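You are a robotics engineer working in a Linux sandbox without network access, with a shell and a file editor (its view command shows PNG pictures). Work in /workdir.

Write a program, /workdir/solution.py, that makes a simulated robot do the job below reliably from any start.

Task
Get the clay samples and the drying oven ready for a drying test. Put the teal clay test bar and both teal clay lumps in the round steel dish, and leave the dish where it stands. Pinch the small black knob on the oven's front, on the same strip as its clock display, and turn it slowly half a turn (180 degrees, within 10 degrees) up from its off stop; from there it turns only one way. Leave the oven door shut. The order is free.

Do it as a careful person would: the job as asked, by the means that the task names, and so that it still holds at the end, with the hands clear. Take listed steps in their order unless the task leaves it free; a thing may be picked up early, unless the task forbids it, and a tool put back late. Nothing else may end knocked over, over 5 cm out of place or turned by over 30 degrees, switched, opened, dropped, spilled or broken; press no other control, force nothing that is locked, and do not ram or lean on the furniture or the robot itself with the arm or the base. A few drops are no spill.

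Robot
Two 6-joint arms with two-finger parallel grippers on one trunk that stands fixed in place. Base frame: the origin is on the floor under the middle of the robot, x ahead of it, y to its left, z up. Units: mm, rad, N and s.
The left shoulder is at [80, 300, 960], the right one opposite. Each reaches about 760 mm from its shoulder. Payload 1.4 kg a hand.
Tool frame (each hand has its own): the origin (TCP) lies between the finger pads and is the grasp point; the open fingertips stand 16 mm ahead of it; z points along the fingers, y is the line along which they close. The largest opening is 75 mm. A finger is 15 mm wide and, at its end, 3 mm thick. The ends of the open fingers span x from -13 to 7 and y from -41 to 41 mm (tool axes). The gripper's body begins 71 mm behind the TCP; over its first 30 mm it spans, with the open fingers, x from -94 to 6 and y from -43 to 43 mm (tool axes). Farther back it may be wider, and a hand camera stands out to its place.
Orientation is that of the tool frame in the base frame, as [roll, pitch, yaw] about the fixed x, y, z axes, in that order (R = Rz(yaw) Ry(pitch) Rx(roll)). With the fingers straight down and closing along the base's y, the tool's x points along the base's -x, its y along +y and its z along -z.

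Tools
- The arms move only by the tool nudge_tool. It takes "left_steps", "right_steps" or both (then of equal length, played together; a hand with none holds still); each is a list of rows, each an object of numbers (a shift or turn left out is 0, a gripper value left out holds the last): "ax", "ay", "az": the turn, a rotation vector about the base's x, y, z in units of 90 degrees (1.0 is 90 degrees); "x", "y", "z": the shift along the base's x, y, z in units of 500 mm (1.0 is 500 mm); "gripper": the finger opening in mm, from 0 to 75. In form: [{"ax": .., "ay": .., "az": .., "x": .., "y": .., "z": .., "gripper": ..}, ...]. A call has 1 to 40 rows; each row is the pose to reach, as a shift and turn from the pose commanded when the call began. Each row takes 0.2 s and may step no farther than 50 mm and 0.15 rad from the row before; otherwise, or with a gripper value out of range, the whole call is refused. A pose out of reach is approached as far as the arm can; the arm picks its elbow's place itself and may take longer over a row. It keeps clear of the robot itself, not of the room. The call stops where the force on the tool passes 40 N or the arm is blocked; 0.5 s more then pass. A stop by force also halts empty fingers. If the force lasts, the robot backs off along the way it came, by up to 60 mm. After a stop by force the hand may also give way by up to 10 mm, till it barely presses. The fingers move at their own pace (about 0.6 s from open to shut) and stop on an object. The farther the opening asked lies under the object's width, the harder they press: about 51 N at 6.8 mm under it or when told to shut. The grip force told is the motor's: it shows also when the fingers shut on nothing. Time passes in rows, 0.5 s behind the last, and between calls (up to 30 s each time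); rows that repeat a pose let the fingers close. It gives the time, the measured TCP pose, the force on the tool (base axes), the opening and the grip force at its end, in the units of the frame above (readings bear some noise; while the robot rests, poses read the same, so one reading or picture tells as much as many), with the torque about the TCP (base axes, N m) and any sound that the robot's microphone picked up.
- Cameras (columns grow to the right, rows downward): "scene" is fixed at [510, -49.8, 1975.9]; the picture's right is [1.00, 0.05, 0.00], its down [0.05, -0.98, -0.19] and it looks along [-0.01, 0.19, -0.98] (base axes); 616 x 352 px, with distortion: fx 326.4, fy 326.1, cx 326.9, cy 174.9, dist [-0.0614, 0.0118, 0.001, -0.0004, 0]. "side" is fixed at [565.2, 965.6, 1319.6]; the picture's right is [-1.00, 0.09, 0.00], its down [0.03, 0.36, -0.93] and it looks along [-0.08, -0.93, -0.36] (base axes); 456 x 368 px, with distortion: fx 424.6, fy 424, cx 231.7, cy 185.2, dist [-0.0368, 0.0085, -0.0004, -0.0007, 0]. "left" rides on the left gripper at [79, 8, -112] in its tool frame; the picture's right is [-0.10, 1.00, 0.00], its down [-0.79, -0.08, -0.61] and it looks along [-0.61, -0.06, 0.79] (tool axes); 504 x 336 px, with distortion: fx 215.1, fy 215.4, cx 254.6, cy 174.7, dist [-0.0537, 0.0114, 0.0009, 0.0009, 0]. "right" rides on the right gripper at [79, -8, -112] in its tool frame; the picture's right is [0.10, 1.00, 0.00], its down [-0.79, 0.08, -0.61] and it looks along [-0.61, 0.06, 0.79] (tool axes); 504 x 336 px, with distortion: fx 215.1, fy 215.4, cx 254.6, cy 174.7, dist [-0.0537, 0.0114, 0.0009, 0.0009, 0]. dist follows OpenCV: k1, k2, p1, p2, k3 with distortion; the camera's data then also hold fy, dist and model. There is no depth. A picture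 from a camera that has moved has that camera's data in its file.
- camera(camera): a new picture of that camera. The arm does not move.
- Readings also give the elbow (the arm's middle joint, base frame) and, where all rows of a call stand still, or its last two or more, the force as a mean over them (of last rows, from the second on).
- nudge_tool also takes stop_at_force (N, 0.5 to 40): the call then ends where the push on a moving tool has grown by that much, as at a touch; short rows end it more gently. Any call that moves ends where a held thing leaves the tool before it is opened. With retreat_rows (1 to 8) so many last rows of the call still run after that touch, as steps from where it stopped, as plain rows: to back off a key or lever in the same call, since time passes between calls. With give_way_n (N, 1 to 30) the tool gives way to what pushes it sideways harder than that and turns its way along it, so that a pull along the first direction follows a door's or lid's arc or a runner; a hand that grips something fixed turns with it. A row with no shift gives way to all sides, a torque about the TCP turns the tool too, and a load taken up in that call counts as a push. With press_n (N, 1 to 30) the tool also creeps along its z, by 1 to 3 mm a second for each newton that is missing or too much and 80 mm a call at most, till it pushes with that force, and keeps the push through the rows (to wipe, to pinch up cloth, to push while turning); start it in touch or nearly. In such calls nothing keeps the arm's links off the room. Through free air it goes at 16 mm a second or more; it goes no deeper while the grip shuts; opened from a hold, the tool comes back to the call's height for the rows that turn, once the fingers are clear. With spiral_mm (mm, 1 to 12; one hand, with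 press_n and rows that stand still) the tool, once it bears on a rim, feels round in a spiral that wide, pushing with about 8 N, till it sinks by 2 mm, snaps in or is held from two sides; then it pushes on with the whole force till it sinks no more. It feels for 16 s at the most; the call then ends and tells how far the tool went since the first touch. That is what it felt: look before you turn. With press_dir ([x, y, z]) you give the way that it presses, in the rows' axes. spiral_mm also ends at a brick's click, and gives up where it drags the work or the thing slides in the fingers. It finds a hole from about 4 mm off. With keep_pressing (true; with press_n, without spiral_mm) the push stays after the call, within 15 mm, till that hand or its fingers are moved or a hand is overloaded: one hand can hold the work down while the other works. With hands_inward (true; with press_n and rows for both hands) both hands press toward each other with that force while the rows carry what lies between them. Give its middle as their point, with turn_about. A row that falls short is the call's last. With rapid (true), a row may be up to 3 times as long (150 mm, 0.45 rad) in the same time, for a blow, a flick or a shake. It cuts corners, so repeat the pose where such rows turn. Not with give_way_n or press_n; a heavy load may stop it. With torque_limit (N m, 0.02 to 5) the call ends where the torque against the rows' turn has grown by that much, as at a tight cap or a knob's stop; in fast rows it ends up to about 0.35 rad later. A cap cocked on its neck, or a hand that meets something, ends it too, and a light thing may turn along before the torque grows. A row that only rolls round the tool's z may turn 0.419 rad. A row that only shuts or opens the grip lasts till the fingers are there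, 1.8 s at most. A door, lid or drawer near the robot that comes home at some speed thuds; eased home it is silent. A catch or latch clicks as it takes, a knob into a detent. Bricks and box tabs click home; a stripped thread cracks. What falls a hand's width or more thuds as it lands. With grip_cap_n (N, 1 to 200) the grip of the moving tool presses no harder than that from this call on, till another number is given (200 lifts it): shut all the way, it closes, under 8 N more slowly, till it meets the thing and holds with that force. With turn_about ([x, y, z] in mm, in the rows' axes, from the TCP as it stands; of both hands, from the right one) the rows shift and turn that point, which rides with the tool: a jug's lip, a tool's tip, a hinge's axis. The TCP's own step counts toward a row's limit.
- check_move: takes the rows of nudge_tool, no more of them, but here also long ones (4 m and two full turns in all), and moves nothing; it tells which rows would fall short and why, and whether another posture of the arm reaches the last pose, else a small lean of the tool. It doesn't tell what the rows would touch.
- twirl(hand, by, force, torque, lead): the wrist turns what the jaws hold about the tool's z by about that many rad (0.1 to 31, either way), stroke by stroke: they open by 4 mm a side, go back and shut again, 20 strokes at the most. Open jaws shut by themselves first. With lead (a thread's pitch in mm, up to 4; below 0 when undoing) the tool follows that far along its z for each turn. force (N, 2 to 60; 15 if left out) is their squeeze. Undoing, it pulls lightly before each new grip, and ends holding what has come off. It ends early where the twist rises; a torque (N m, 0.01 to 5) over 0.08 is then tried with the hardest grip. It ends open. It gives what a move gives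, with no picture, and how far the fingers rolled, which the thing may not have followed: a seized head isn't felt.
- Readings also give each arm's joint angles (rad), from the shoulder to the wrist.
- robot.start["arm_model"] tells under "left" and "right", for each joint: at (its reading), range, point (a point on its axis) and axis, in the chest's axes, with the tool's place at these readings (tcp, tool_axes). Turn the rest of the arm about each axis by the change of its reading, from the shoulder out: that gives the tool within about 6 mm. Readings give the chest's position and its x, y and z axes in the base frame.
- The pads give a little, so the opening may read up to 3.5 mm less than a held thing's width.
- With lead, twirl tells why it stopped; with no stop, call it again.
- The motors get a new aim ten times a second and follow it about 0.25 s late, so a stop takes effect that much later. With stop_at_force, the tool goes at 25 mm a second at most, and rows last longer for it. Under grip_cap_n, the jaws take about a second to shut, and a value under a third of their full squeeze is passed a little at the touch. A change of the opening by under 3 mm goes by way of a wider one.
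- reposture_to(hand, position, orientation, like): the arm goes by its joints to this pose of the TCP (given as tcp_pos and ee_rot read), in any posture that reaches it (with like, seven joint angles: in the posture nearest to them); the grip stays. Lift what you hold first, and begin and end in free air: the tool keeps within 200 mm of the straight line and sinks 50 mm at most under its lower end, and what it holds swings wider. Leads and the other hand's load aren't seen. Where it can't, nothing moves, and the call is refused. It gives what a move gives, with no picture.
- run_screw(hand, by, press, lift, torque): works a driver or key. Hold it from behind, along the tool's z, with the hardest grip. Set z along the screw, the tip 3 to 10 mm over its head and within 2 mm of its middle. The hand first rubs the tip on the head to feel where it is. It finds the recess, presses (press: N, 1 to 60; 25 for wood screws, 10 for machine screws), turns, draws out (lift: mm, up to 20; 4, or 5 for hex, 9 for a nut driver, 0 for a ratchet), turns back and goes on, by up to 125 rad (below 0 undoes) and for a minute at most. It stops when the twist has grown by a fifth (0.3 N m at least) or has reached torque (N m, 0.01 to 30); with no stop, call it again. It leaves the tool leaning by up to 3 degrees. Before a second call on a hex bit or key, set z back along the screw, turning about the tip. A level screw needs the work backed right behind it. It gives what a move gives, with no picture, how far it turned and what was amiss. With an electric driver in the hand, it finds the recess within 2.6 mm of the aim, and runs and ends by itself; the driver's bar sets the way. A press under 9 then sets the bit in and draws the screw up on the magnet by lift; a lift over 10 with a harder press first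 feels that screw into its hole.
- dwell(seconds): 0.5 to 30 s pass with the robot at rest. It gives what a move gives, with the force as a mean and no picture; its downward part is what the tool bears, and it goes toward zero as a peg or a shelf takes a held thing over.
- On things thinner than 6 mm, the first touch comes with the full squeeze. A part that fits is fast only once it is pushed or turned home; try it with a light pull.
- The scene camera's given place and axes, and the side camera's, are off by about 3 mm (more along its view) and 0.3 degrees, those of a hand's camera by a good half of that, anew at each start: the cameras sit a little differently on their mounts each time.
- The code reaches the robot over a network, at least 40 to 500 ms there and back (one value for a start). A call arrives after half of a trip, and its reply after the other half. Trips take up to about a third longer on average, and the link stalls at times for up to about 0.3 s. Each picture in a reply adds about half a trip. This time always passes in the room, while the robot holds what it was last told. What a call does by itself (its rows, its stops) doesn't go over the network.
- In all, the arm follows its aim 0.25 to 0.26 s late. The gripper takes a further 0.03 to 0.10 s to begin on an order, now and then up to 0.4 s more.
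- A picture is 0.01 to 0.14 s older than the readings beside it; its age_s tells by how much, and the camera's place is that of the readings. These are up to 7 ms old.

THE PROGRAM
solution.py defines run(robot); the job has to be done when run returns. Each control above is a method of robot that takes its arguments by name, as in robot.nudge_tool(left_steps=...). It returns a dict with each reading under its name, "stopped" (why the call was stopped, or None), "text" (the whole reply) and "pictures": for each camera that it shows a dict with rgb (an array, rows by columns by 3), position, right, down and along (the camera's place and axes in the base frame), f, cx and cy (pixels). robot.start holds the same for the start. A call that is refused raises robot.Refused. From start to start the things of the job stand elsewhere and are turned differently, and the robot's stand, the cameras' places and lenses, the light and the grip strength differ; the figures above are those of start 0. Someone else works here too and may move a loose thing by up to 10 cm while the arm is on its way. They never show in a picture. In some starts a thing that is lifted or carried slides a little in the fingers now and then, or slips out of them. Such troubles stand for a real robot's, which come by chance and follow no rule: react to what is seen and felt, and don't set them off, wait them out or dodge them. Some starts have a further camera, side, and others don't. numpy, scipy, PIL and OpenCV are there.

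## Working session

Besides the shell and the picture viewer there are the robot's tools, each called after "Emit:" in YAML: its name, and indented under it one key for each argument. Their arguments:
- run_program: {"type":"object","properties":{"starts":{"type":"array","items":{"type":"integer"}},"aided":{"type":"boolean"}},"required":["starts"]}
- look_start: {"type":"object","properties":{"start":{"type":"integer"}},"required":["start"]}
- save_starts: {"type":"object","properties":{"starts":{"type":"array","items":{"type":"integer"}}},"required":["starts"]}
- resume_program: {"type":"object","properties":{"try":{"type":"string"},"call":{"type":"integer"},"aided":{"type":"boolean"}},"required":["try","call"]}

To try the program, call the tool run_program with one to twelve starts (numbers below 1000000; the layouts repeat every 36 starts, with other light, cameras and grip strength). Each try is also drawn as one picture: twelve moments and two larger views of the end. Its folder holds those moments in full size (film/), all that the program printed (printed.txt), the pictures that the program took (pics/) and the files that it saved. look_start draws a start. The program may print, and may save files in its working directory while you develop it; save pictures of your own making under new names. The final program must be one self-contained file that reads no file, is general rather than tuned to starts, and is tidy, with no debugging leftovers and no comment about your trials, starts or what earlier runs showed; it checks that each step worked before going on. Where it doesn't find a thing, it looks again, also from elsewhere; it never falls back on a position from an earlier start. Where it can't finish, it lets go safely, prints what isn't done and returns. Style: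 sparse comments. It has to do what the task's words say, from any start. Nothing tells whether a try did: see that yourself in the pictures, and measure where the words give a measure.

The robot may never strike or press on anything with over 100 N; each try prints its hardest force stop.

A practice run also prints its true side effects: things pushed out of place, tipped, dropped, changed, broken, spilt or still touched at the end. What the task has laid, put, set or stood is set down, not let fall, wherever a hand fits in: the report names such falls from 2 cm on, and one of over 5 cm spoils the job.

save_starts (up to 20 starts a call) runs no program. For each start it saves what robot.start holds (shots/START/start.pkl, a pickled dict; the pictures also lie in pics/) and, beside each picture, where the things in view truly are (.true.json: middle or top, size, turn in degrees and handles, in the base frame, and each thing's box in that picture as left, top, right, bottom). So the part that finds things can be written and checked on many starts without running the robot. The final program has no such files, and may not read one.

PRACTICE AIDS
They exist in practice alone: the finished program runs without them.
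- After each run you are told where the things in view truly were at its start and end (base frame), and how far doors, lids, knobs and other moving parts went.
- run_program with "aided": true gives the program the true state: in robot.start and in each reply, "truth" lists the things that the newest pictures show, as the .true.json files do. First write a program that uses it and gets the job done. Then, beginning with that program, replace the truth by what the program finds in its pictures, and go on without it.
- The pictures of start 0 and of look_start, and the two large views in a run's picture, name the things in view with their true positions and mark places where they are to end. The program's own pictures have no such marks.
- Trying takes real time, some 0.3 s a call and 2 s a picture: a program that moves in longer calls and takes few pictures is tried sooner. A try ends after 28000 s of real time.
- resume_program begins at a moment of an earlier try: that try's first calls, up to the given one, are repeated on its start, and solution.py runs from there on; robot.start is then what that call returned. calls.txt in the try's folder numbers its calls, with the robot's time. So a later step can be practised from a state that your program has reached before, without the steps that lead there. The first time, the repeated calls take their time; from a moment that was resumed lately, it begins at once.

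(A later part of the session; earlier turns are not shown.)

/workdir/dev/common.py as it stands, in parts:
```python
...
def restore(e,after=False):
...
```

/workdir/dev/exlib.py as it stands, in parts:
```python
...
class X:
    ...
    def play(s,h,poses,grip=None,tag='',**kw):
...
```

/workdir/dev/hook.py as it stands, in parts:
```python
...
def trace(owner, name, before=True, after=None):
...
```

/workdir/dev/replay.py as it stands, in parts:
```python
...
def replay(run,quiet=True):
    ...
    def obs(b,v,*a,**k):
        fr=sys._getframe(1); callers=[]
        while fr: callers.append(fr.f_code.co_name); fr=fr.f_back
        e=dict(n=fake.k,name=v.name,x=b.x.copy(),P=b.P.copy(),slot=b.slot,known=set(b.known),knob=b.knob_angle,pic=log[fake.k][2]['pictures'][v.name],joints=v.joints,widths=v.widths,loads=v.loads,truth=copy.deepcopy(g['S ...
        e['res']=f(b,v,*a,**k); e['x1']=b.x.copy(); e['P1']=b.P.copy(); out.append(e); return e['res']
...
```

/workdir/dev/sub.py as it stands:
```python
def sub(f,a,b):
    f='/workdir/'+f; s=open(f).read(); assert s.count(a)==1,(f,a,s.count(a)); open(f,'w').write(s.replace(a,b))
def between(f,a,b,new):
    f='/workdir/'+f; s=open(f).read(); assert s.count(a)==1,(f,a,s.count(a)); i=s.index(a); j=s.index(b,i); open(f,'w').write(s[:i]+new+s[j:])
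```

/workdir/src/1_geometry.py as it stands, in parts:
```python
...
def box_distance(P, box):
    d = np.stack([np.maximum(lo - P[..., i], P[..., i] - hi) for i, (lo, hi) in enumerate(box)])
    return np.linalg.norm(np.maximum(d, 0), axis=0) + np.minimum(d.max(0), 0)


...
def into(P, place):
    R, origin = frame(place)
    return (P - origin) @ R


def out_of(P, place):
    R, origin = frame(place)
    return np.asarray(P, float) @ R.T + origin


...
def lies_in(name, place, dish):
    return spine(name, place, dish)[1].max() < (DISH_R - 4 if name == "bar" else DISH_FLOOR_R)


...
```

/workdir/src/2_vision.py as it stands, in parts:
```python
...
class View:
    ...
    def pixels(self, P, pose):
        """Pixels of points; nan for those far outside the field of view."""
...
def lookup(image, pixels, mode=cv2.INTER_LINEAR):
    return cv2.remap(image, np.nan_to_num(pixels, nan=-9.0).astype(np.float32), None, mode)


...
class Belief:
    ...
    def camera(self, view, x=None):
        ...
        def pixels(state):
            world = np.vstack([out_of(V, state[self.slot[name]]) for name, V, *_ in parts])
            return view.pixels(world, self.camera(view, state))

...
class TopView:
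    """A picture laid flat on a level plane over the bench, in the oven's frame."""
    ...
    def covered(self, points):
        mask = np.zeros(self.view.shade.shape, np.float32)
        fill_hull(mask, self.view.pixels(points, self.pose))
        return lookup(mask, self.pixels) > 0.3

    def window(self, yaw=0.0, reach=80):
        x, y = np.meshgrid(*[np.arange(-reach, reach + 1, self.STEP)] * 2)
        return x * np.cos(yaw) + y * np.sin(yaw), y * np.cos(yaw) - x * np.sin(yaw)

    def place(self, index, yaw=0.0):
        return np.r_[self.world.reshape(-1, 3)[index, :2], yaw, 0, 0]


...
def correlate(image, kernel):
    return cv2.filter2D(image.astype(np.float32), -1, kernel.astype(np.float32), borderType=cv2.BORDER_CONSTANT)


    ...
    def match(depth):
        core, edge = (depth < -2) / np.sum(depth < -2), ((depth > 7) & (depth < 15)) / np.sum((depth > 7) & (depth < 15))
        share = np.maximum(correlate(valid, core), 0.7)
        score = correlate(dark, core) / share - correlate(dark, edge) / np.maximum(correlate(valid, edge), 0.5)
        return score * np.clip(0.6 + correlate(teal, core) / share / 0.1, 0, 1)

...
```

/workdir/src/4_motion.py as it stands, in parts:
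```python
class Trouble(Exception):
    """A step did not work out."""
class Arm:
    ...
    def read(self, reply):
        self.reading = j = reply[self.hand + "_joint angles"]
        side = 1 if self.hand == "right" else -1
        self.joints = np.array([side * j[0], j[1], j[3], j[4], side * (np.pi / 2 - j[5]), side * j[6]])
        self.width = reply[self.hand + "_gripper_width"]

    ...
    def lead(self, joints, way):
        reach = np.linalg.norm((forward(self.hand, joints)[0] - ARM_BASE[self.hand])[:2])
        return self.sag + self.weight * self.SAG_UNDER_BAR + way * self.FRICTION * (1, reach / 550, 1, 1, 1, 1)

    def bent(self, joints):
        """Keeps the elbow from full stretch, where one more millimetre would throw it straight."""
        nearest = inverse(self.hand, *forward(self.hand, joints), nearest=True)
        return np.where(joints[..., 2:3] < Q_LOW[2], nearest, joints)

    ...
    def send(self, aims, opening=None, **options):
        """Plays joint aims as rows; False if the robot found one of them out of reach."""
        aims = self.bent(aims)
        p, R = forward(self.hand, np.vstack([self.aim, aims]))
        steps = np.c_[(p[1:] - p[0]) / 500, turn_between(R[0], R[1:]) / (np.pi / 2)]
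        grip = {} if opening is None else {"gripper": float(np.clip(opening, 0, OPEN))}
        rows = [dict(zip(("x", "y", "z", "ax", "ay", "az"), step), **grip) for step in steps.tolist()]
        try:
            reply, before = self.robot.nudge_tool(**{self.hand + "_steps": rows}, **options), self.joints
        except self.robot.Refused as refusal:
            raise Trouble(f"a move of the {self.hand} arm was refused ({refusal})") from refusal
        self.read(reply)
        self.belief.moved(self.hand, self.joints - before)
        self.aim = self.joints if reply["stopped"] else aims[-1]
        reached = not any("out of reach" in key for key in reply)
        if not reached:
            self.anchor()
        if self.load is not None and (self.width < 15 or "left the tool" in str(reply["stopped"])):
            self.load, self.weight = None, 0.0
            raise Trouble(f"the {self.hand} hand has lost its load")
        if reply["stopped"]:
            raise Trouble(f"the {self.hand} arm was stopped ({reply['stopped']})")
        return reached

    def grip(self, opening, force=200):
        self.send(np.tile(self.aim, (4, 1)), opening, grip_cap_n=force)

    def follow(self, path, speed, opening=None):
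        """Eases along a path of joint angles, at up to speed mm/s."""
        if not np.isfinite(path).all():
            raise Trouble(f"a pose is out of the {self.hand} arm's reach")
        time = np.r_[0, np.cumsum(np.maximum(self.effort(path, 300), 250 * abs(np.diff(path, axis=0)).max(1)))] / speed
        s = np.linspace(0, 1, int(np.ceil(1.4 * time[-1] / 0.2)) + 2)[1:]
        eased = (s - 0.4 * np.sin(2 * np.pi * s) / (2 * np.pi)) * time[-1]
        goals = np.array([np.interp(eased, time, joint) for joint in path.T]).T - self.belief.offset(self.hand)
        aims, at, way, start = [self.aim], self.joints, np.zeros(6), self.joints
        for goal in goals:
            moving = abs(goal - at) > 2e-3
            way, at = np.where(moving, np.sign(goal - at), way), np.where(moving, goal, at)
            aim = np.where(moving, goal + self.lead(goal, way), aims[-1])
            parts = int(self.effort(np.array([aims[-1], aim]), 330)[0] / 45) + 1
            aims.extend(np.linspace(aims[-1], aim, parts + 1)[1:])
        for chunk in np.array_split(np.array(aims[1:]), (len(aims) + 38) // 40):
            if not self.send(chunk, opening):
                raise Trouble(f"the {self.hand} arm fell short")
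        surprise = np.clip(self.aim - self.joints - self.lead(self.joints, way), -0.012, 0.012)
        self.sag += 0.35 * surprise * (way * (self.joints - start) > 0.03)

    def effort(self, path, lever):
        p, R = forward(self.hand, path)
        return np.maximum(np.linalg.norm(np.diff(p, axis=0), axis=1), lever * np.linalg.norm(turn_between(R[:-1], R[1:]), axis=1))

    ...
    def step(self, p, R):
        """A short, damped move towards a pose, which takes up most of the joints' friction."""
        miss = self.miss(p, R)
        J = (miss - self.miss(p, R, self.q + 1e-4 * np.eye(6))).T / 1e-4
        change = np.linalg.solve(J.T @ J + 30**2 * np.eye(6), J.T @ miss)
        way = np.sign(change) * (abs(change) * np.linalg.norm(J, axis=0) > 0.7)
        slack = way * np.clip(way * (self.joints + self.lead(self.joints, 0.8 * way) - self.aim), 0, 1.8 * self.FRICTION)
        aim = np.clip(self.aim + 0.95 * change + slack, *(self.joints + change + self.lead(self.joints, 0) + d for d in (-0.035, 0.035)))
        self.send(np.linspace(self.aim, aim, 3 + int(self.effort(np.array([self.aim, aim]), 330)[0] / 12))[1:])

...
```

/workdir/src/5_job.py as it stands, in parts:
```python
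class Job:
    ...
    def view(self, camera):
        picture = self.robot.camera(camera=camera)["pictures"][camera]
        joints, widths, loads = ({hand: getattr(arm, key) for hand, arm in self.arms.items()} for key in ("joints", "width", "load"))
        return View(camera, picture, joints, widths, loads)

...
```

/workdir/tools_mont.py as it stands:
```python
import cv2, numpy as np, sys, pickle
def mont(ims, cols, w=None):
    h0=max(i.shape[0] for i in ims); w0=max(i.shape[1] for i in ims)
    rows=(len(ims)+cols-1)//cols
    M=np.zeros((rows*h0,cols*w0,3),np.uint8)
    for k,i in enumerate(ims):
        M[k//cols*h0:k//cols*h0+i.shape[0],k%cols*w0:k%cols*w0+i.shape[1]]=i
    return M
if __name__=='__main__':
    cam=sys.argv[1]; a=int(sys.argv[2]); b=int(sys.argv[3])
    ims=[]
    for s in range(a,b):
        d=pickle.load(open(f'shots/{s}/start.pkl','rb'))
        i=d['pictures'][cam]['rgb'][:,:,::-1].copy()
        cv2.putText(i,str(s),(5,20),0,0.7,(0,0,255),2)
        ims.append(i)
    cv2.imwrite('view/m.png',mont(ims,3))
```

View /workdir/runs/022_start29/film.png

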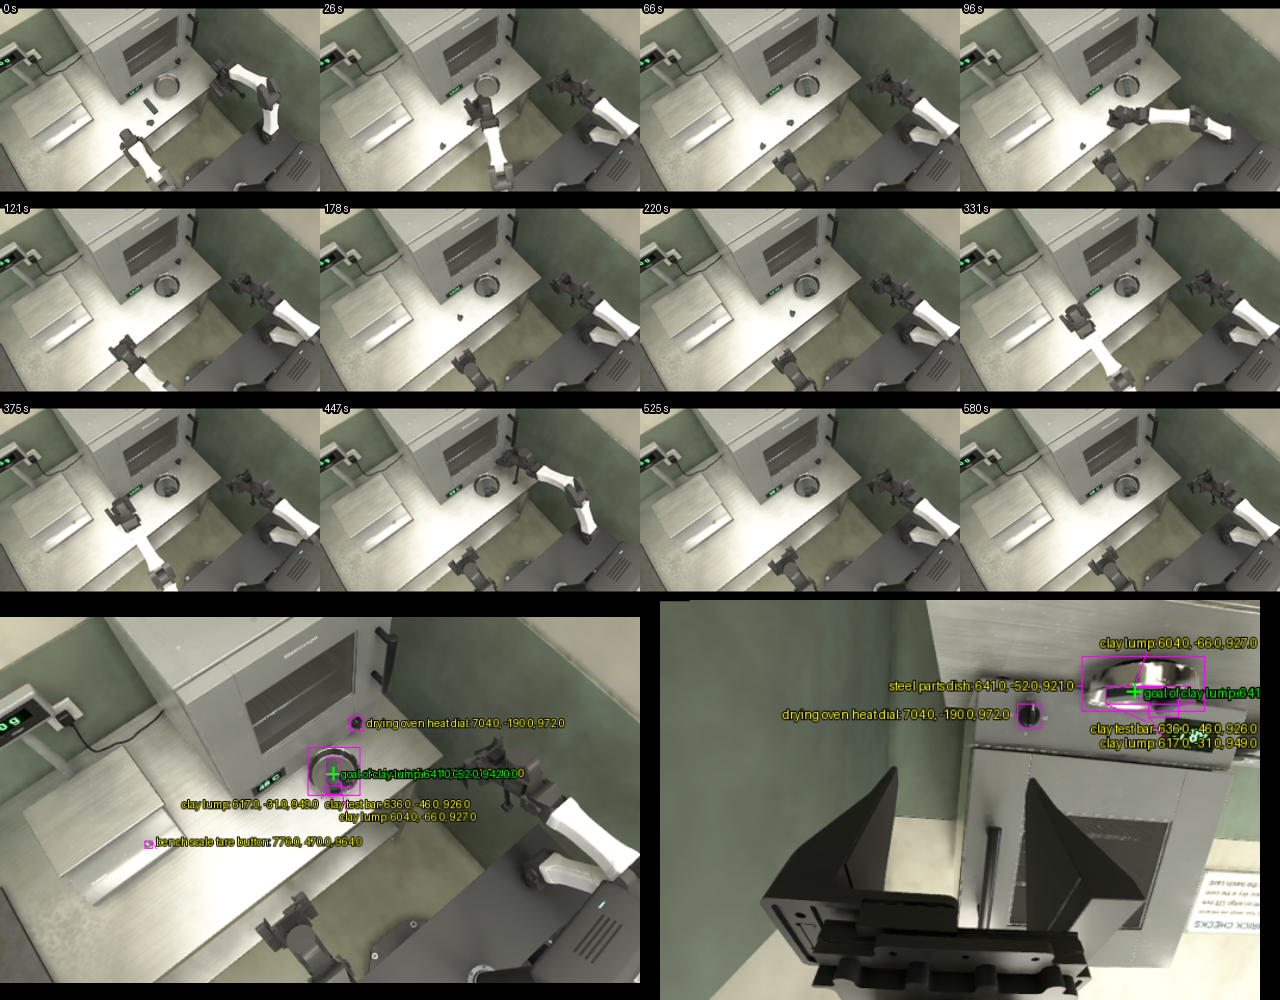

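```bash
cd /workdir && cat dev/t_fit.py dev/t_state.py dev/common.py | head -120; ls runs/022_start29/pics | grep png | sed -n '20,50p' | tr '\n' ' '
```

```text
from common import *
run=sys.argv[1]; ims=[]
for n in map(int,sys.argv[2:]):
    e=[e for e in replay(run) if e['n']==n][0]
    b,v=restore(e); a=drawfit(b,v); b,v=restore(e,True); c=drawfit(b,v)
    ims.append(np.hstack([a,c]))
    print(n,{k:b[k] for k in b.known},'cam',b.camera(v)[0],'play',np.degrees(b[v.name+' play']) if v.name in HANDS else '', 'mount',b[v.name+' mount'] if v.name in HANDS else '')
cv2.imwrite('/workdir/dev/o.png',cv2.resize(np.vstack(ims),None,fx=1.4,fy=1.4))
from common import *
def job_at(run,n):
    O=replay(run); e=[e for e in O if e['n']<=n][-1]; b,v=restore(e,True)
    j=Job.__new__(Job); j.belief=b; j.rng=np.random.default_rng(1); j.setbacks=j.rakes=0; j.doubted=[]
    return j
def T(x): return 'T(%.1f %s %s t%.0f l%.0f s%d o%d h%.0f %s)' % (x.merit, x.name, x.hand, *np.degrees(x.hold[:2]), *x.hold[2:], np.degrees(x.heading), x.spot)
if __name__=='__main__':
    j=job_at(sys.argv[1],int(sys.argv[2]))
    print({n:j.belief[n] for n in j.belief.known})
    for name in j.clay:
        if name in j.contents: continue
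        s=j.slots(name); print(name,[(tuple(a[:2].round()),round(b,1)) for a,b in zip(s[0][::24],s[1][::24])])
        for p in j.transfers(name,0)[:8]: print(T(p))
import sys,glob,os,pickle,json
sys.path.insert(0,'/workdir/dev'); sys.path.insert(0,'/workdir')
import numpy as np
np.set_printoptions(precision=2,suppress=True,linewidth=170)
from cam import shot
from tools_mont import mont
SRC='\n\n'.join(open(f).read() for f in sorted(glob.glob('/workdir/src/*.py')))
exec(compile(SRC,'SRC','exec'))
def truth_places(T):
    out={};k=0
    for t in T:
        c=t['centre']
        if 'dial' in t['name']: out['oven']=np.array([t['pivot'][0],t['pivot'][1],np.arctan2(t['axis'][1],t['axis'][0]),0,0])
        elif 'test bar' in t['name']: out['bar']=np.array([c[0],c[1],np.radians(t['yaw']),0,0])
        elif 'dish' in t['name']: out['dish']=np.array([c[0],c[1],0.,0,0])
        elif 'lump' in t['name']: out[LUMPS[k]]=np.array([c[0],c[1],0.,0,0]); k+=1
    return out
ALL=sorted(int(s) for s in os.listdir('/workdir/shots'))
def rd_joints(h,rd):
    j=rd[h+"_joint angles"]; s=1 if h=="right" else -1
    return np.array([s*j[0],j[1],j[3],j[4],-s*(j[5]-np.pi/2),s*j[6]])
def mkview(name,pic,st): return View(name,pic,{h:rd_joints(h,st) for h in HANDS},{h:st[h+'_gripper_width'] for h in HANDS},dict.fromkeys(HANDS))
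def drawfit(b,v,scale=1):
    im=v.rgb[:,:,::-1].copy(); fr=b.free_pixels(v); im[fr<.5]=im[fr<.5]*.6+(90,0,0); im=cv2.resize(im.clip(0,255).astype(np.uint8),None,fx=scale,fy=scale)
    m=b.linearise(v,b.x,4)
    if m is not None:
        for u in m[0]: cv2.circle(im,tuple(((u+.5)*scale).astype(int).tolist()),1 if scale>1 else 0,(0,0,255),-1)
    return im
def pics(run):
    log=pickle.load(open(f'/workdir/runs/{run}/log.pkl','rb'))
    for k,(tag,rd) in enumerate(log):
        if 'left_tcp_pos' in rd: st=rd
        for h in('left','right'):
            if tag.startswith('pic '+h): yield h,rd['pictures'][h],st
from replay import replay
def restore(e,after=False):
    b=Belief(); x,P=(e['x1'],e['P1']) if after else (e['x'],e['P'])
    src=[];dst=[]
    for k,s in e['slot'].items():
        if k in b.slot:
            n=min(s.stop-s.start,b.slot[k].stop-b.slot[k].start); src+=list(range(s.start,s.start+n)); dst+=list(range(b.slot[k].start,b.slot[k].start+n))
    b.x[dst]=x[src]; b.P[np.ix_(dst,dst)]=P[np.ix_(src,src)]; b.known=set(e['known']); b.knob_angle=e['knob']
    return b,View(e['name'],e['pic'],e['joints'],e['widths'],e['loads'])
109_scene.png 111_left.png 125_scene.png 127_left.png 137_scene.png 139_left.png 154_scene.png 166_scene.png 168_right.png 183_scene.png 189_scene.png 191_right.png 195_left.png 198_left.png 200_left.png 204_right.png 209_left.png 211_left.png 214_scene.png 216_right.png 220_left.png 222_left.png 225_left.png 229_right.png 233_left.png 236_left.png 239_scene.png 241_right.png 245_left.png 247_left.png 250_left.png 
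```

```bash
cd /workdir/dev && cat > t_crop.py <<'E'
from common import *
run=sys.argv[1]; ims=[]
O=replay(run); done=set()
for e in O:
    if not(int(sys.argv[2])<=e['n']<=int(sys.argv[3])) or e['n'] in done: continue
    done.add(e['n']); b,v=restore(e,True)
    u=v.pixels(out_of(RIM,b['dish']),b.camera(v))
    if not np.isfinite(u).all(): continue
    c=u.mean(0); s=max(np.ptp(u,axis=0))*0.75
    if not (0<c[0]<v.rgb.shape[1] and 0<c[1]<v.rgb.shape[0]): continue
    M=np.array([[150/s,0,150-c[0]*150/s],[0,150/s,150-c[1]*150/s]])
    im=cv2.warpAffine(v.rgb[:,:,::-1].clip(0,255).astype(np.uint8),M,(300,300),flags=cv2.INTER_CUBIC)
    if v.name in HANDS: im=im[::-1,::-1].copy()
    cv2.putText(im,'%d %s'%(e['n'],v.name),(3,14),0,.5,(0,255,255)); ims.append(im)
while len(ims)%4: ims.append(ims[0]*0)
cv2.imwrite('o.png',np.vstack([np.hstack(ims[i:i+4]) for i in range(0,len(ims),4)]))
E
python3 t_crop.py 022_start29 136 205
```

```text
(no output)
```

View /workdir/dev/o.png

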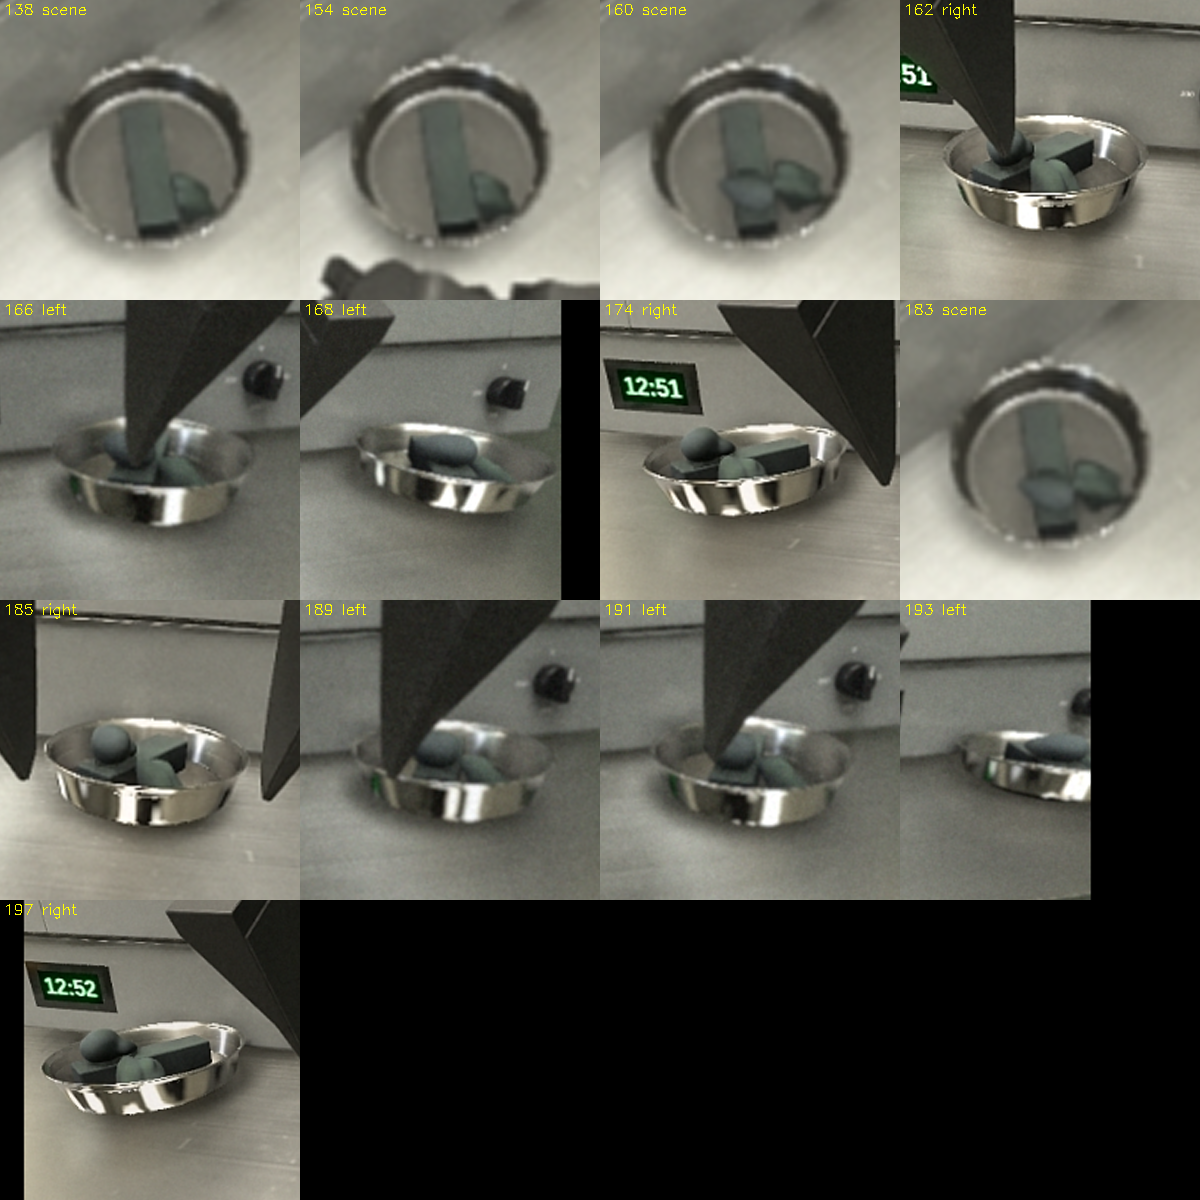

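```bash
cd /workdir/dev && cat > t_stretch.py <<'E'
from common import *
import re
for run in sorted(os.listdir('/workdir/runs'),key=lambda r:(r[:3],int(r[9:]))):
    if not any(run.startswith(a) for a in sys.argv[1:]): continue
    log=pickle.load(open(f'/workdir/runs/{run}/log.pkl','rb')); O=pickle.load(open(f'/workdir/runs/{run}/obs.pkl','rb'))
    T=open(f'/workdir/runs/{run}/trace.txt').read().split('\n')
    out=[]
    for h in HANDS:
        el={i:l[2][h+'_joint angles'][3] for i,l in enumerate(log) if h+'_joint angles' in l[2]}
        off=np.degrees(O[-1]['x1'][O[-1]['slot'][h]][2])
        rows=[]; prev=None; base=None
        for a,b in zip(T,T[1:]):
            m=re.match(r'\s+#(\d+) t\d+ (\w) rows',a)
            if not m or m[2]!=h[0]: continue
            n=int(m[1]); hm=re.match(r'\s+held (.*?) \[(.*)\]',b)
            if hm:
                d=np.array(hm[2].split(),float)
                if base is None: base=d
                if min(el[n],el[prev])<0.72: rows.append('%.2f>%.2f:%+.0f'%(el[prev],el[n],d[2]-base[2]))
            else: base=None
            prev=n
        low=sum(e<0.68 for e in el.values())
        if low: print(run[4:],h[0],'off %.1f'%off,'low',low,'min %.2f'%min(el.values()),' '.join(rows[:9]))
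E
python3 t_stretch.py 016 019 022
```

```text
start3 l off 2.2 low 8 min 0.59 0.99>0.62:-1 0.62>0.60:+0 0.60>0.63:+1 0.63>0.59:+0 0.59>0.63:+1 0.63>0.67:+1 0.67>0.68:+0 0.68>0.68:-0 0.68>0.71:-0
start3 r off 3.0 low 8 min 0.52 0.61>0.52:+0 0.52>1.40:+3
start4 l off -0.0 low 7 min 0.58 1.06>0.69:-1 0.69>0.69:-2 0.69>0.70:-1 0.70>0.70:-0 0.70>0.70:-0 0.69>0.58:+0 0.58>0.70:-1 0.70>0.66:-1 0.66>0.69:-2
start11 l off -1.3 low 51 min 0.52 1.97>0.59:-2 0.59>0.53:+1 0.53>0.54:+1 0.54>0.53:+1 0.53>0.54:+0 0.54>0.52:-1 0.52>0.55:+1 0.55>0.54:-1 0.54>0.56:-1
start13 r off 1.6 low 11 min 0.24 0.72>0.64:+0 0.64>1.67:+5
start15 l off -4.2 low 1 min 0.63 1.29>0.63:+1 0.63>0.73:+0 1.96>0.70:+4 0.70>0.94:+0
start16 r off 0.1 low 8 min 0.54 0.69>0.61:+0 0.61>0.62:-0 0.62>0.60:-0 0.60>0.66:+1 0.66>0.63:+1 0.63>0.67:+0 0.67>0.70:+1 0.70>0.76:+1
start17 l off 2.5 low 23 min 0.42 1.36>0.52:-6 0.52>0.51:-2 0.51>0.49:-9 0.49>0.48:-1 0.48>0.50:-3 0.50>0.47:+0 0.47>0.55:-1 0.55>0.58:-1 0.58>0.62:+1
start17 r off -0.2 low 6 min 0.50 0.61>0.50:+0 0.50>0.87:+4
start18 l off -1.0 low 1 min 0.65 0.73>0.65:+0 0.65>1.49:-3 0.73>0.72:+0 0.72>0.72:+1 0.74>0.69:+0 0.69>0.72:-0
start18 r off 0.6 low 17 min 0.52 0.77>0.68:+0 0.68>0.63:+2 0.63>0.63:-1 0.63>0.62:+0 0.62>0.65:-0 0.65>0.68:-1 0.68>0.68:-1 0.68>0.73:-0 0.74>0.67:+0
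start19 l off -0.9 low 12 min 0.52 2.02>0.53:-1 0.53>0.52:-2 0.52>0.52:+0 0.52>0.57:-1 0.57>0.55:-1 0.55>0.57:-1 0.57>0.58:-1 0.58>0.57:-1 0.57>0.62:-1
start19 r off 1.2 low 31 min 0.49 0.49>0.56:+0 0.56>0.93:+3 0.81>0.59:+3 0.59>0.64:+2 0.64>0.65:+1 0.65>0.69:+2 0.69>0.73:+2 0.72>0.56:+2 0.56>0.53:+3
start24 l off 0.3 low 7 min 0.56 0.74>0.64:-0 0.64>0.61:-1 0.61>0.62:+0 0.62>0.62:+0 0.62>0.62:-1
start24 r off 3.4 low 15 min 0.48 0.68>0.59:+0 0.59>0.94:+2 0.59>0.48:+0 0.48>0.87:+4
start30 l off -1.9 low 16 min 0.53 0.70>0.60:+0 0.60>0.88:-4 0.94>0.70:-1 0.70>0.65:-1 0.65>0.68:+1 0.63>0.53:+0 0.53>0.75:-2
start30 r off -0.3 low 15 min 0.56 0.66>0.56:+0 0.56>0.64:+1 0.64>0.62:+2 0.62>0.60:+0 0.60>0.61:+2 0.61>0.59:+1 0.59>0.63:+1 0.63>0.64:-0 0.64>0.64:-0
start0 l off -0.7 low 7 min 0.55 0.73>0.70:+0 0.70>0.73:+2 1.53>0.70:+0 0.70>0.69:+2 0.69>0.71:+0 0.71>0.73:+0 1.59>0.55:+1 0.55>0.57:-0 0.57>0.56:+2
start5 r off 0.5 low 17 min 0.55 0.69>0.59:+0 0.59>1.28:+0 0.68>0.61:+0 0.61>0.59:+4 0.59>0.61:+3 0.61>0.61:+2 0.61>0.62:+4 0.62>0.65:+2 0.65>0.66:+2
start6 l off -0.9 low 6 min 0.59 0.89>0.69:+1 0.69>0.68:-0 0.68>0.69:-1 0.69>0.71:+0 0.71>0.73:-1 0.79>0.59:-0 0.59>0.63:-0 0.63>0.63:-0 0.63>0.63:+0
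start6 r off 1.1 low 5 min 0.52 0.64>0.52:+0 0.52>1.57:-1
start7 l off -0.3 low 7 min 0.59 1.93>0.69:-1 0.69>0.59:-1 0.59>0.60:+1 0.60>0.60:+2 0.60>0.62:+2 0.62>0.64:+2 0.64>0.62:+2 0.62>0.67:+2 0.67>0.72:+2
start7 r off -1.6 low 3 min 0.66 0.89>0.70:+1 0.70>0.72:+1 0.72>0.70:-0 0.70>0.72:+1 0.72>0.76:+0 0.81>0.72:+0 0.72>0.66:+1 0.66>0.67:-2 0.67>0.67:-2
start8 l off 0.8 low 2 min 0.65 0.80>0.68:+0 0.68>0.69:+0 0.69>0.69:+1
start8 r off -0.5 low 4 min 0.61 1.05>0.65:+2 0.65>0.67:+1 0.67>0.68:+2 0.68>0.71:+2 0.71>0.73:+3
start9 l off 0.8 low 9 min 0.54 2.12>0.64:-6 0.64>0.57:-3 0.57>0.59:-5 0.59>0.54:-4 0.54>0.57:-3 0.57>0.58:-3 0.58>0.61:-5 0.61>0.65:-5 0.65>0.72:-5
start9 r off 1.1 low 2 min 0.58 0.75>0.69:+0 0.73>0.72:+3 0.72>0.74:+3 0.90>0.69:-0 0.69>0.69:-0 0.69>0.70:-2 0.70>0.67:-0 0.67>0.68:-2 0.68>0.75:-0
start10 l off 2.8 low 14 min 0.51 1.70>0.55:-6 0.55>0.51:+0 0.51>0.52:+1 0.52>0.53:+0 0.53>0.51:+0 0.51>0.53:-0 0.53>0.56:-0 0.56>0.59:+0 0.59>0.61:+1
start11 r off 0.6 low 6 min 0.55 0.97>0.61:+1 0.61>0.62:+0 0.62>0.60:-0 0.60>0.63:+0 0.63>0.65:+1 0.65>0.69:-0 0.69>0.72:-1 0.72>0.77:-0
start13 r off 2.4 low 6 min 0.58 0.73>0.66:+0 0.66>1.68:+1 0.70>0.58:+0 0.58>1.01:+2 1.06>0.58:-0 0.58>1.05:+3 0.76>0.65:+0 0.65>0.72:+1 0.72>0.71:+2
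start17 l off 3.7 low 19 min 0.46 1.35>0.57:-5 0.57>0.55:-0 0.55>1.35:+5 1.39>0.48:-6 0.48>0.50:+1 0.50>0.56:-2 0.56>0.50:-3 0.50>0.48:-4 0.48>0.49:-3
start17 r off 0.7 low 34 min 0.47 0.59>0.55:+0 0.65>0.48:+0 0.48>0.50:+2 0.50>0.54:+1 0.54>0.53:+1 0.53>0.51:+1 0.51>0.52:+2 0.52>0.54:+1 0.54>0.53:-1
start20 r off 2.5 low 2 min 0.64 0.87>0.69:+2 0.69>0.67:+1 0.67>0.70:+0 0.70>0.75:+0
start21 r off 2.3 low 6 min 0.55 0.65>0.55:+0 0.55>1.31:+3
start22 r off -0.1 low 13 min 0.59 0.78>0.67:+1 0.67>0.64:+1 0.64>0.67:+2 0.67>0.66:-0 0.66>0.65:+2 0.65>0.68:+2 0.68>0.68:-1 0.68>0.69:+1 0.69>0.73:+1
start23 l off 2.1 low 3 min 0.54 1.17>0.54:-4 0.54>1.18:+2 1.33>0.69:-4 0.69>0.64:-0 0.64>0.65:-1 0.65>0.69:+0 0.69>0.74:-1 0.78>0.70:+0 0.70>0.84:+1
start25 r off 0.2 low 9 min 0.52 0.74>0.65:+0 0.65>1.19:+3 0.93>0.60:+1 0.60>0.58:+1 0.58>0.60:-0 0.60>0.59:+0 0.59>0.61:+0 0.61>0.62:+0 0.62>0.65:-1
start26 l off 2.7 low 6 min 0.61 1.49>0.65:-5 0.65>0.66:-4 0.66>0.61:-4 0.61>0.61:-5 0.61>0.62:-4
start26 r off -1.0 low 10 min 0.55 
start27 r off 4.2 low 95 min 0.46 0.68>0.58:+0 0.58>0.69:+2 0.69>0.65:+8 0.65>0.65:+8 0.65>0.67:+8 0.67>0.72:+7 0.72>0.74:+6 0.56>0.52:+0 0.52>1.28:+9
start29 l off -1.5 low 9 min 0.55 1.45>0.56:+0 0.56>0.57:-0 0.57>0.57:-0 0.57>0.59:-0 0.59>0.58:+0 0.58>0.64:+1 0.64>0.65:+0 0.65>0.67:+1 0.67>0.73:-0
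start31 r off 1.6 low 17 min 0.57 0.70>0.62:+0 0.62>1.47:+4 0.64>0.57:+0 0.57>1.19:+9
start32 r off -0.4 low 1 min 0.63 0.94>0.71:+2 0.71>0.70:+1 0.70>0.72:+0
start33 l off 1.7 low 3 min 0.65 0.75>0.65:+0 0.65>0.73:-0
start34 l off -0.3 low 14 min 0.57 1.45>0.60:-1 0.60>0.57:+0 0.57>0.61:+0 0.61>0.62:+0 0.62>0.62:+2 0.62>0.64:-1 0.64>0.64:-0 0.64>0.66:+0 0.66>0.71:+0
start35 l off -0.1 low 10 min 0.52 1.48>0.55:-1 0.55>0.52:+1 0.52>0.54:+0 0.54>0.56:-2 0.56>0.60:-1 0.60>0.58:-2 0.58>0.61:+0 0.61>0.62:-2 0.62>0.64:-1
start35 r off -1.4 low 1 min 0.61 0.70>0.61:+0 0.61>1.19:+0
```

```bash
cd /workdir && python3 - <<'E'
import sys; sys.path.insert(0,'dev')
from sub import *
f='src/4_motion.py'
sub(f,'''        """Plays joint aims as rows; False if the robot found one of them out of reach."""
        aims = self.bent(aims)
''','''        """Sends joint aims as the rows of one call; False if the robot found one of them out of reach."""
''')
sub(f,'''    def grip(self, opening, force=200):''','''    def play(self, aims, opening=None):
        """Splits aims into short rows. Near full stretch a quick elbow makes the hand stray from its readings."""
        rows = [self.aim]
        for aim in self.bent(aims):
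            pair = np.array([rows[-1], aim])
            parts = max(self.effort(pair, 330)[0] / 45, 5 * np.ptp(1 / np.sin((np.maximum(pair[:, 2], 0.45) - BEND) / 2)))
            rows.extend(np.linspace(*pair, int(parts) + 2)[1:])
        return all(self.send(chunk, opening) for chunk in np.array_split(np.array(rows[1:]), (len(rows) + 38) // 40))

    def grip(self, opening, force=200):''')
sub(f,"self.send(np.tile(self.aim, (4, 1)), opening, grip_cap_n=force)","self.send(np.tile(self.bent(self.aim), (4, 1)), opening, grip_cap_n=force)")
between(f,"            aim = np.where(moving, goal + self.lead(goal, way), aims[-1])\n","        surprise =",'''            aims.append(np.where(moving, goal + self.lead(goal, way), aims[-1]))
        if not self.play(np.array(aims[1:]), opening):
            raise Trouble(f"the {self.hand} arm fell short")
''')
sub(f,"self.send(np.linspace(self.aim, aim, 3 +","self.play(np.linspace(self.aim, aim, 3 +")
E
sed -n 44,112p src/4_motion.py; grep -n -E "^#[0-9]+ t[0-9]+ (pick|set_down|survey|let_go|rake)|Setback|Not done" runs/022_start27/trace.txt | cut -c1-150 | head -40
```

```text
    def bent(self, joints):
        """Keeps the elbow from full stretch, where one more millimetre would throw it straight."""
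        nearest = inverse(self.hand, *forward(self.hand, joints), nearest=True)
        return np.where(joints[..., 2:3] < Q_LOW[2], nearest, joints)

    def anchor(self):
        """Rows count from the last command: this commands the pose in which the arm stands."""
        self.aim = self.bent(self.joints)
        p, R = forward(self.hand, self.aim)
        with suppress(self.robot.Refused):
            self.read(self.robot.reposture_to(hand=self.hand, position=p.tolist(), like=self.reading,
                                              orientation=Rotation.from_matrix(R).as_euler("xyz").tolist()))

    def send(self, aims, opening=None, **options):
        """Sends joint aims as the rows of one call; False if the robot found one of them out of reach."""
        p, R = forward(self.hand, np.vstack([self.aim, aims]))
        steps = np.c_[(p[1:] - p[0]) / 500, turn_between(R[0], R[1:]) / (np.pi / 2)]
        grip = {} if opening is None else {"gripper": float(np.clip(opening, 0, OPEN))}
        rows = [dict(zip(("x", "y", "z", "ax", "ay", "az"), step), **grip) for step in steps.tolist()]
        try:
            reply, before = self.robot.nudge_tool(**{self.hand + "_steps": rows}, **options), self.joints
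        except self.robot.Refused as refusal:
            raise Trouble(f"a move of the {self.hand} arm was refused ({refusal})") from refusal
        self.read(reply)
        self.belief.moved(self.hand, self.joints - before)
        self.aim = self.joints if reply["stopped"] else aims[-1]
        reached = not any("out of reach" in key for key in reply)
        if not reached:
            self.anchor()
        if self.load is not None and (self.width < 15 or "left the tool" in str(reply["stopped"])):
            self.load, self.weight = None, 0.0
            raise Trouble(f"the {self.hand} hand has lost its load")
        if reply["stopped"]:
            raise Trouble(f"the {self.hand} arm was stopped ({reply['stopped']})")
        return reached

    def play(self, aims, opening=None):
        """Splits aims into short rows. Near full stretch a quick elbow makes the hand stray from its readings."""
        rows = [self.aim]
        for aim in self.bent(aims):
            pair = np.array([rows[-1], aim])
            parts = max(self.effort(pair, 330)[0] / 45, 5 * np.ptp(1 / np.sin((np.maximum(pair[:, 2], 0.45) - BEND) / 2)))
            rows.extend(np.linspace(*pair, int(parts) + 2)[1:])
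        return all(self.send(chunk, opening) for chunk in np.array_split(np.array(rows[1:]), (len(rows) + 38) // 40))

    def grip(self, opening, force=200):
        self.send(np.tile(self.bent(self.aim), (4, 1)), opening, grip_cap_n=force)

    def follow(self, path, speed, opening=None):
        """Eases along a path of joint angles, at up to speed mm/s."""
        if not np.isfinite(path).all():
            raise Trouble(f"a pose is out of the {self.hand} arm's reach")
        time = np.r_[0, np.cumsum(np.maximum(self.effort(path, 300), 250 * abs(np.diff(path, axis=0)).max(1)))] / speed
        s = np.linspace(0, 1, int(np.ceil(1.4 * time[-1] / 0.2)) + 2)[1:]
        eased = (s - 0.4 * np.sin(2 * np.pi * s) / (2 * np.pi)) * time[-1]
        goals = np.array([np.interp(eased, time, joint) for joint in path.T]).T - self.belief.offset(self.hand)
        aims, at, way, start = [self.aim], self.joints, np.zeros(6), self.joints
        for goal in goals:
            moving = abs(goal - at) > 2e-3
            way, at = np.where(moving, np.sign(goal - at), way), np.where(moving, goal, at)
            aims.append(np.where(moving, goal + self.lead(goal, way), aims[-1]))
        if not self.play(np.array(aims[1:]), opening):
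            raise Trouble(f"the {self.hand} arm fell short")
        surprise = np.clip(self.aim - self.joints - self.lead(self.joints, way), -0.012, 0.012)
        self.sag += 0.35 * surprise * (way * (self.joints - start) > 0.03)

    def effort(self, path, lever):
        p, R = forward(self.hand, path)
2:#3 t2 survey()
20:#12 t20 pick(right T(11.3 bar right t38 l-19 s0 o56 h71 None))
33:#23 t34 let_go(right)
36:Setback: the fingers do not get round the bar.
37:#25 t38 survey()
45:#28 t42 pick(right T(10.8 bar right t38 l-19 s0 o56 h70 None))
48:#30 t49 let_go(right)
51:Setback: the bar is not seen where it was.
52:#32 t52 survey()
60:#35 t57 pick(right T(8.6 bar right t38 l-19 s0 o44 h70 None))
74:#47 t74 let_go(right)
77:Setback: the fingers do not get round the bar.
78:#49 t78 survey()
86:#52 t82 pick(right T(10.1 bar right t45 l-19 s15 o56 h71 None))
99:#63 t99 let_go(right)
102:Setback: the fingers do not get round the bar.
103:#65 t103 survey()
111:#68 t108 pick(right T(13.9 first lump right t38 l0 s-2 o58 h30 None))
132:#84 t131 set_down(right T(13.9 first lump right t38 l0 s-2 o58 h30 None))
156:#95 t147 let_go(right)
159:#97 t150 survey()
167:#100 t155 pick(right T(5.4 bar right t51 l-19 s28 o56 h72 None))
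187:#115 t178 set_down(right T(5.4 bar right t51 l-19 s28 o56 h72 None))
194:#119 t187 let_go(right)
208:Setback: the dish is not seen where it was.
209:#126 t197 survey()
217:#129 t201 pick(right T(10.5 bar right t45 l-10 s-15 o44 h71 None))
238:#145 t225 set_down(right T(10.5 bar right t45 l-10 s-15 o44 h71 None))
270:#160 t245 let_go(right)
273:#162 t248 survey()
290:#169 t259 pick(left T(2.6 second lump left t45 l0 s-2 o70 h-15 [575.1 -80.4  -0.5   0.    0. ]))
307:#181 t274 set_down(left T(2.6 second lump left t45 l0 s-2 o70 h-15 [575.1 -80.4  -0.5   0.    0. ]))
318:#185 t281 let_go(left)
321:#187 t284 survey()
329:#190 t289 pick(right T(13.6 second lump right t30 l0 s-2 o70 h30 None))
348:#204 t309 set_down(right T(13.6 second lump right t30 l0 s-2 o70 h30 None))
378:#218 t328 let_go(right)
381:#220 t332 survey()
467:#288 t434 survey()
```

```bash
cd /workdir/dev && cat > t_perch.py <<'E'
from common import *
def find_perched(belief, view):
    pose = belief.camera(view)
    top = TopView(belief, view, DISH_FLOOR + 25 + LUMP_H / 2)
    known = [out_of(SHAPES[n] * (1.06, 1.15, 1), belief[n]) for n in CLAY if n in belief.known]
    bar = top.covered(known[0]) & top.seen
    new = top.seen & ~np.any([top.covered(P) for P in known], 0)
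    flat, teal = lookup(view.shade, top.pixels), lookup(view.teal, top.pixels)
    if bar.sum()<50: return -1,None,None
    like = np.clip((np.percentile(flat[bar], 80) + 0.5 - flat) / 0.3, 0, 1) * np.clip(teal / (0.5*np.median(teal[bar])+0.005), 0, 1)
    disc = np.hypot(*top.window(reach=20)) < 17
    score = correlate(new * (2 * like - 1), disc / disc.sum())
    score[box_distance(into(top.world - (0,0,25), belief["bar"]), BAR) > 2] = -1
    return score.max(), top.place(np.argmax(score)), (top,like,new)
if __name__=='__main__':
  ims=[]
  for run in sorted(os.listdir('/workdir/runs')):
    if not any(run.startswith(a) for a in sys.argv[1:]): continue
    done=set(); res=[]
    for e in replay(run)[::-1]:
        if e['n'] in done or not {'bar','dish'}<=e['known'] or not e['res'] or any(l is not None for l in e['loads'].values()): continue
        done.add(e['n']); b,v=restore(e,True)
        if not lies_in('bar',b['bar'],b['dish']): continue
        s,p,x=find_perched(b,v)
        if s>-1: res.append('%d%s:%.2f'%(e['n'],v.name[0],s)+(str(p[:2].round()) if s>.15 else ''))
    print(run,' '.join(res[::-1][:45]))
E
python3 t_perch.py 022_start29 022_start21 022_start22 022_start31
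```

```text
022_start21 39s:0.00 68s:0.00 70l:0.00 72l:0.00 93s:0.00 124s:0.01 164s:0.02
022_start22 45s:0.09 47l:0.00 49l:0.00 72s:0.11 104s:0.12 138s:0.19[ 637. -153.] 161s:0.15[ 637. -153.] 192s:0.15[ 631. -149.] 236s:0.11
022_start29 43s:0.00 45r:0.00 47r:0.00 68s:0.01 88s:0.02 112s:0.02 114l:0.00 138s:0.01 160s:0.02 162r:0.00 166l:0.02 168l:0.00 174r:0.00 183s:0.04 185r:0.00 189l:0.12 191l:0.19[605. -48.] 197r:0.00 206s:0.02 208r:0.00 212l:0.15[609. -49.] 214l:0.00 220r:0.00 268s:0.04 270r:0.00 274l:0.07 276l:0.00 282r:0.00 291s:0.05 293r:0.00 297l:0.19[607. -49.] 299l:0.13 305r:0.00 311l:0.00 314s:0.04 316r:0.19[619. -37.] 320l:0.00 322l:0.00 328r:0.00 334l:0.00
022_start31 38s:0.00 71s:0.00 105s:0.00 107r:0.00 109r:0.00 120r:0.00 122r:0.00 134r:0.00 136r:0.00 146r:0.00 148r:0.00 159r:0.00 161r:0.00 171r:0.00 174s:0.00
```

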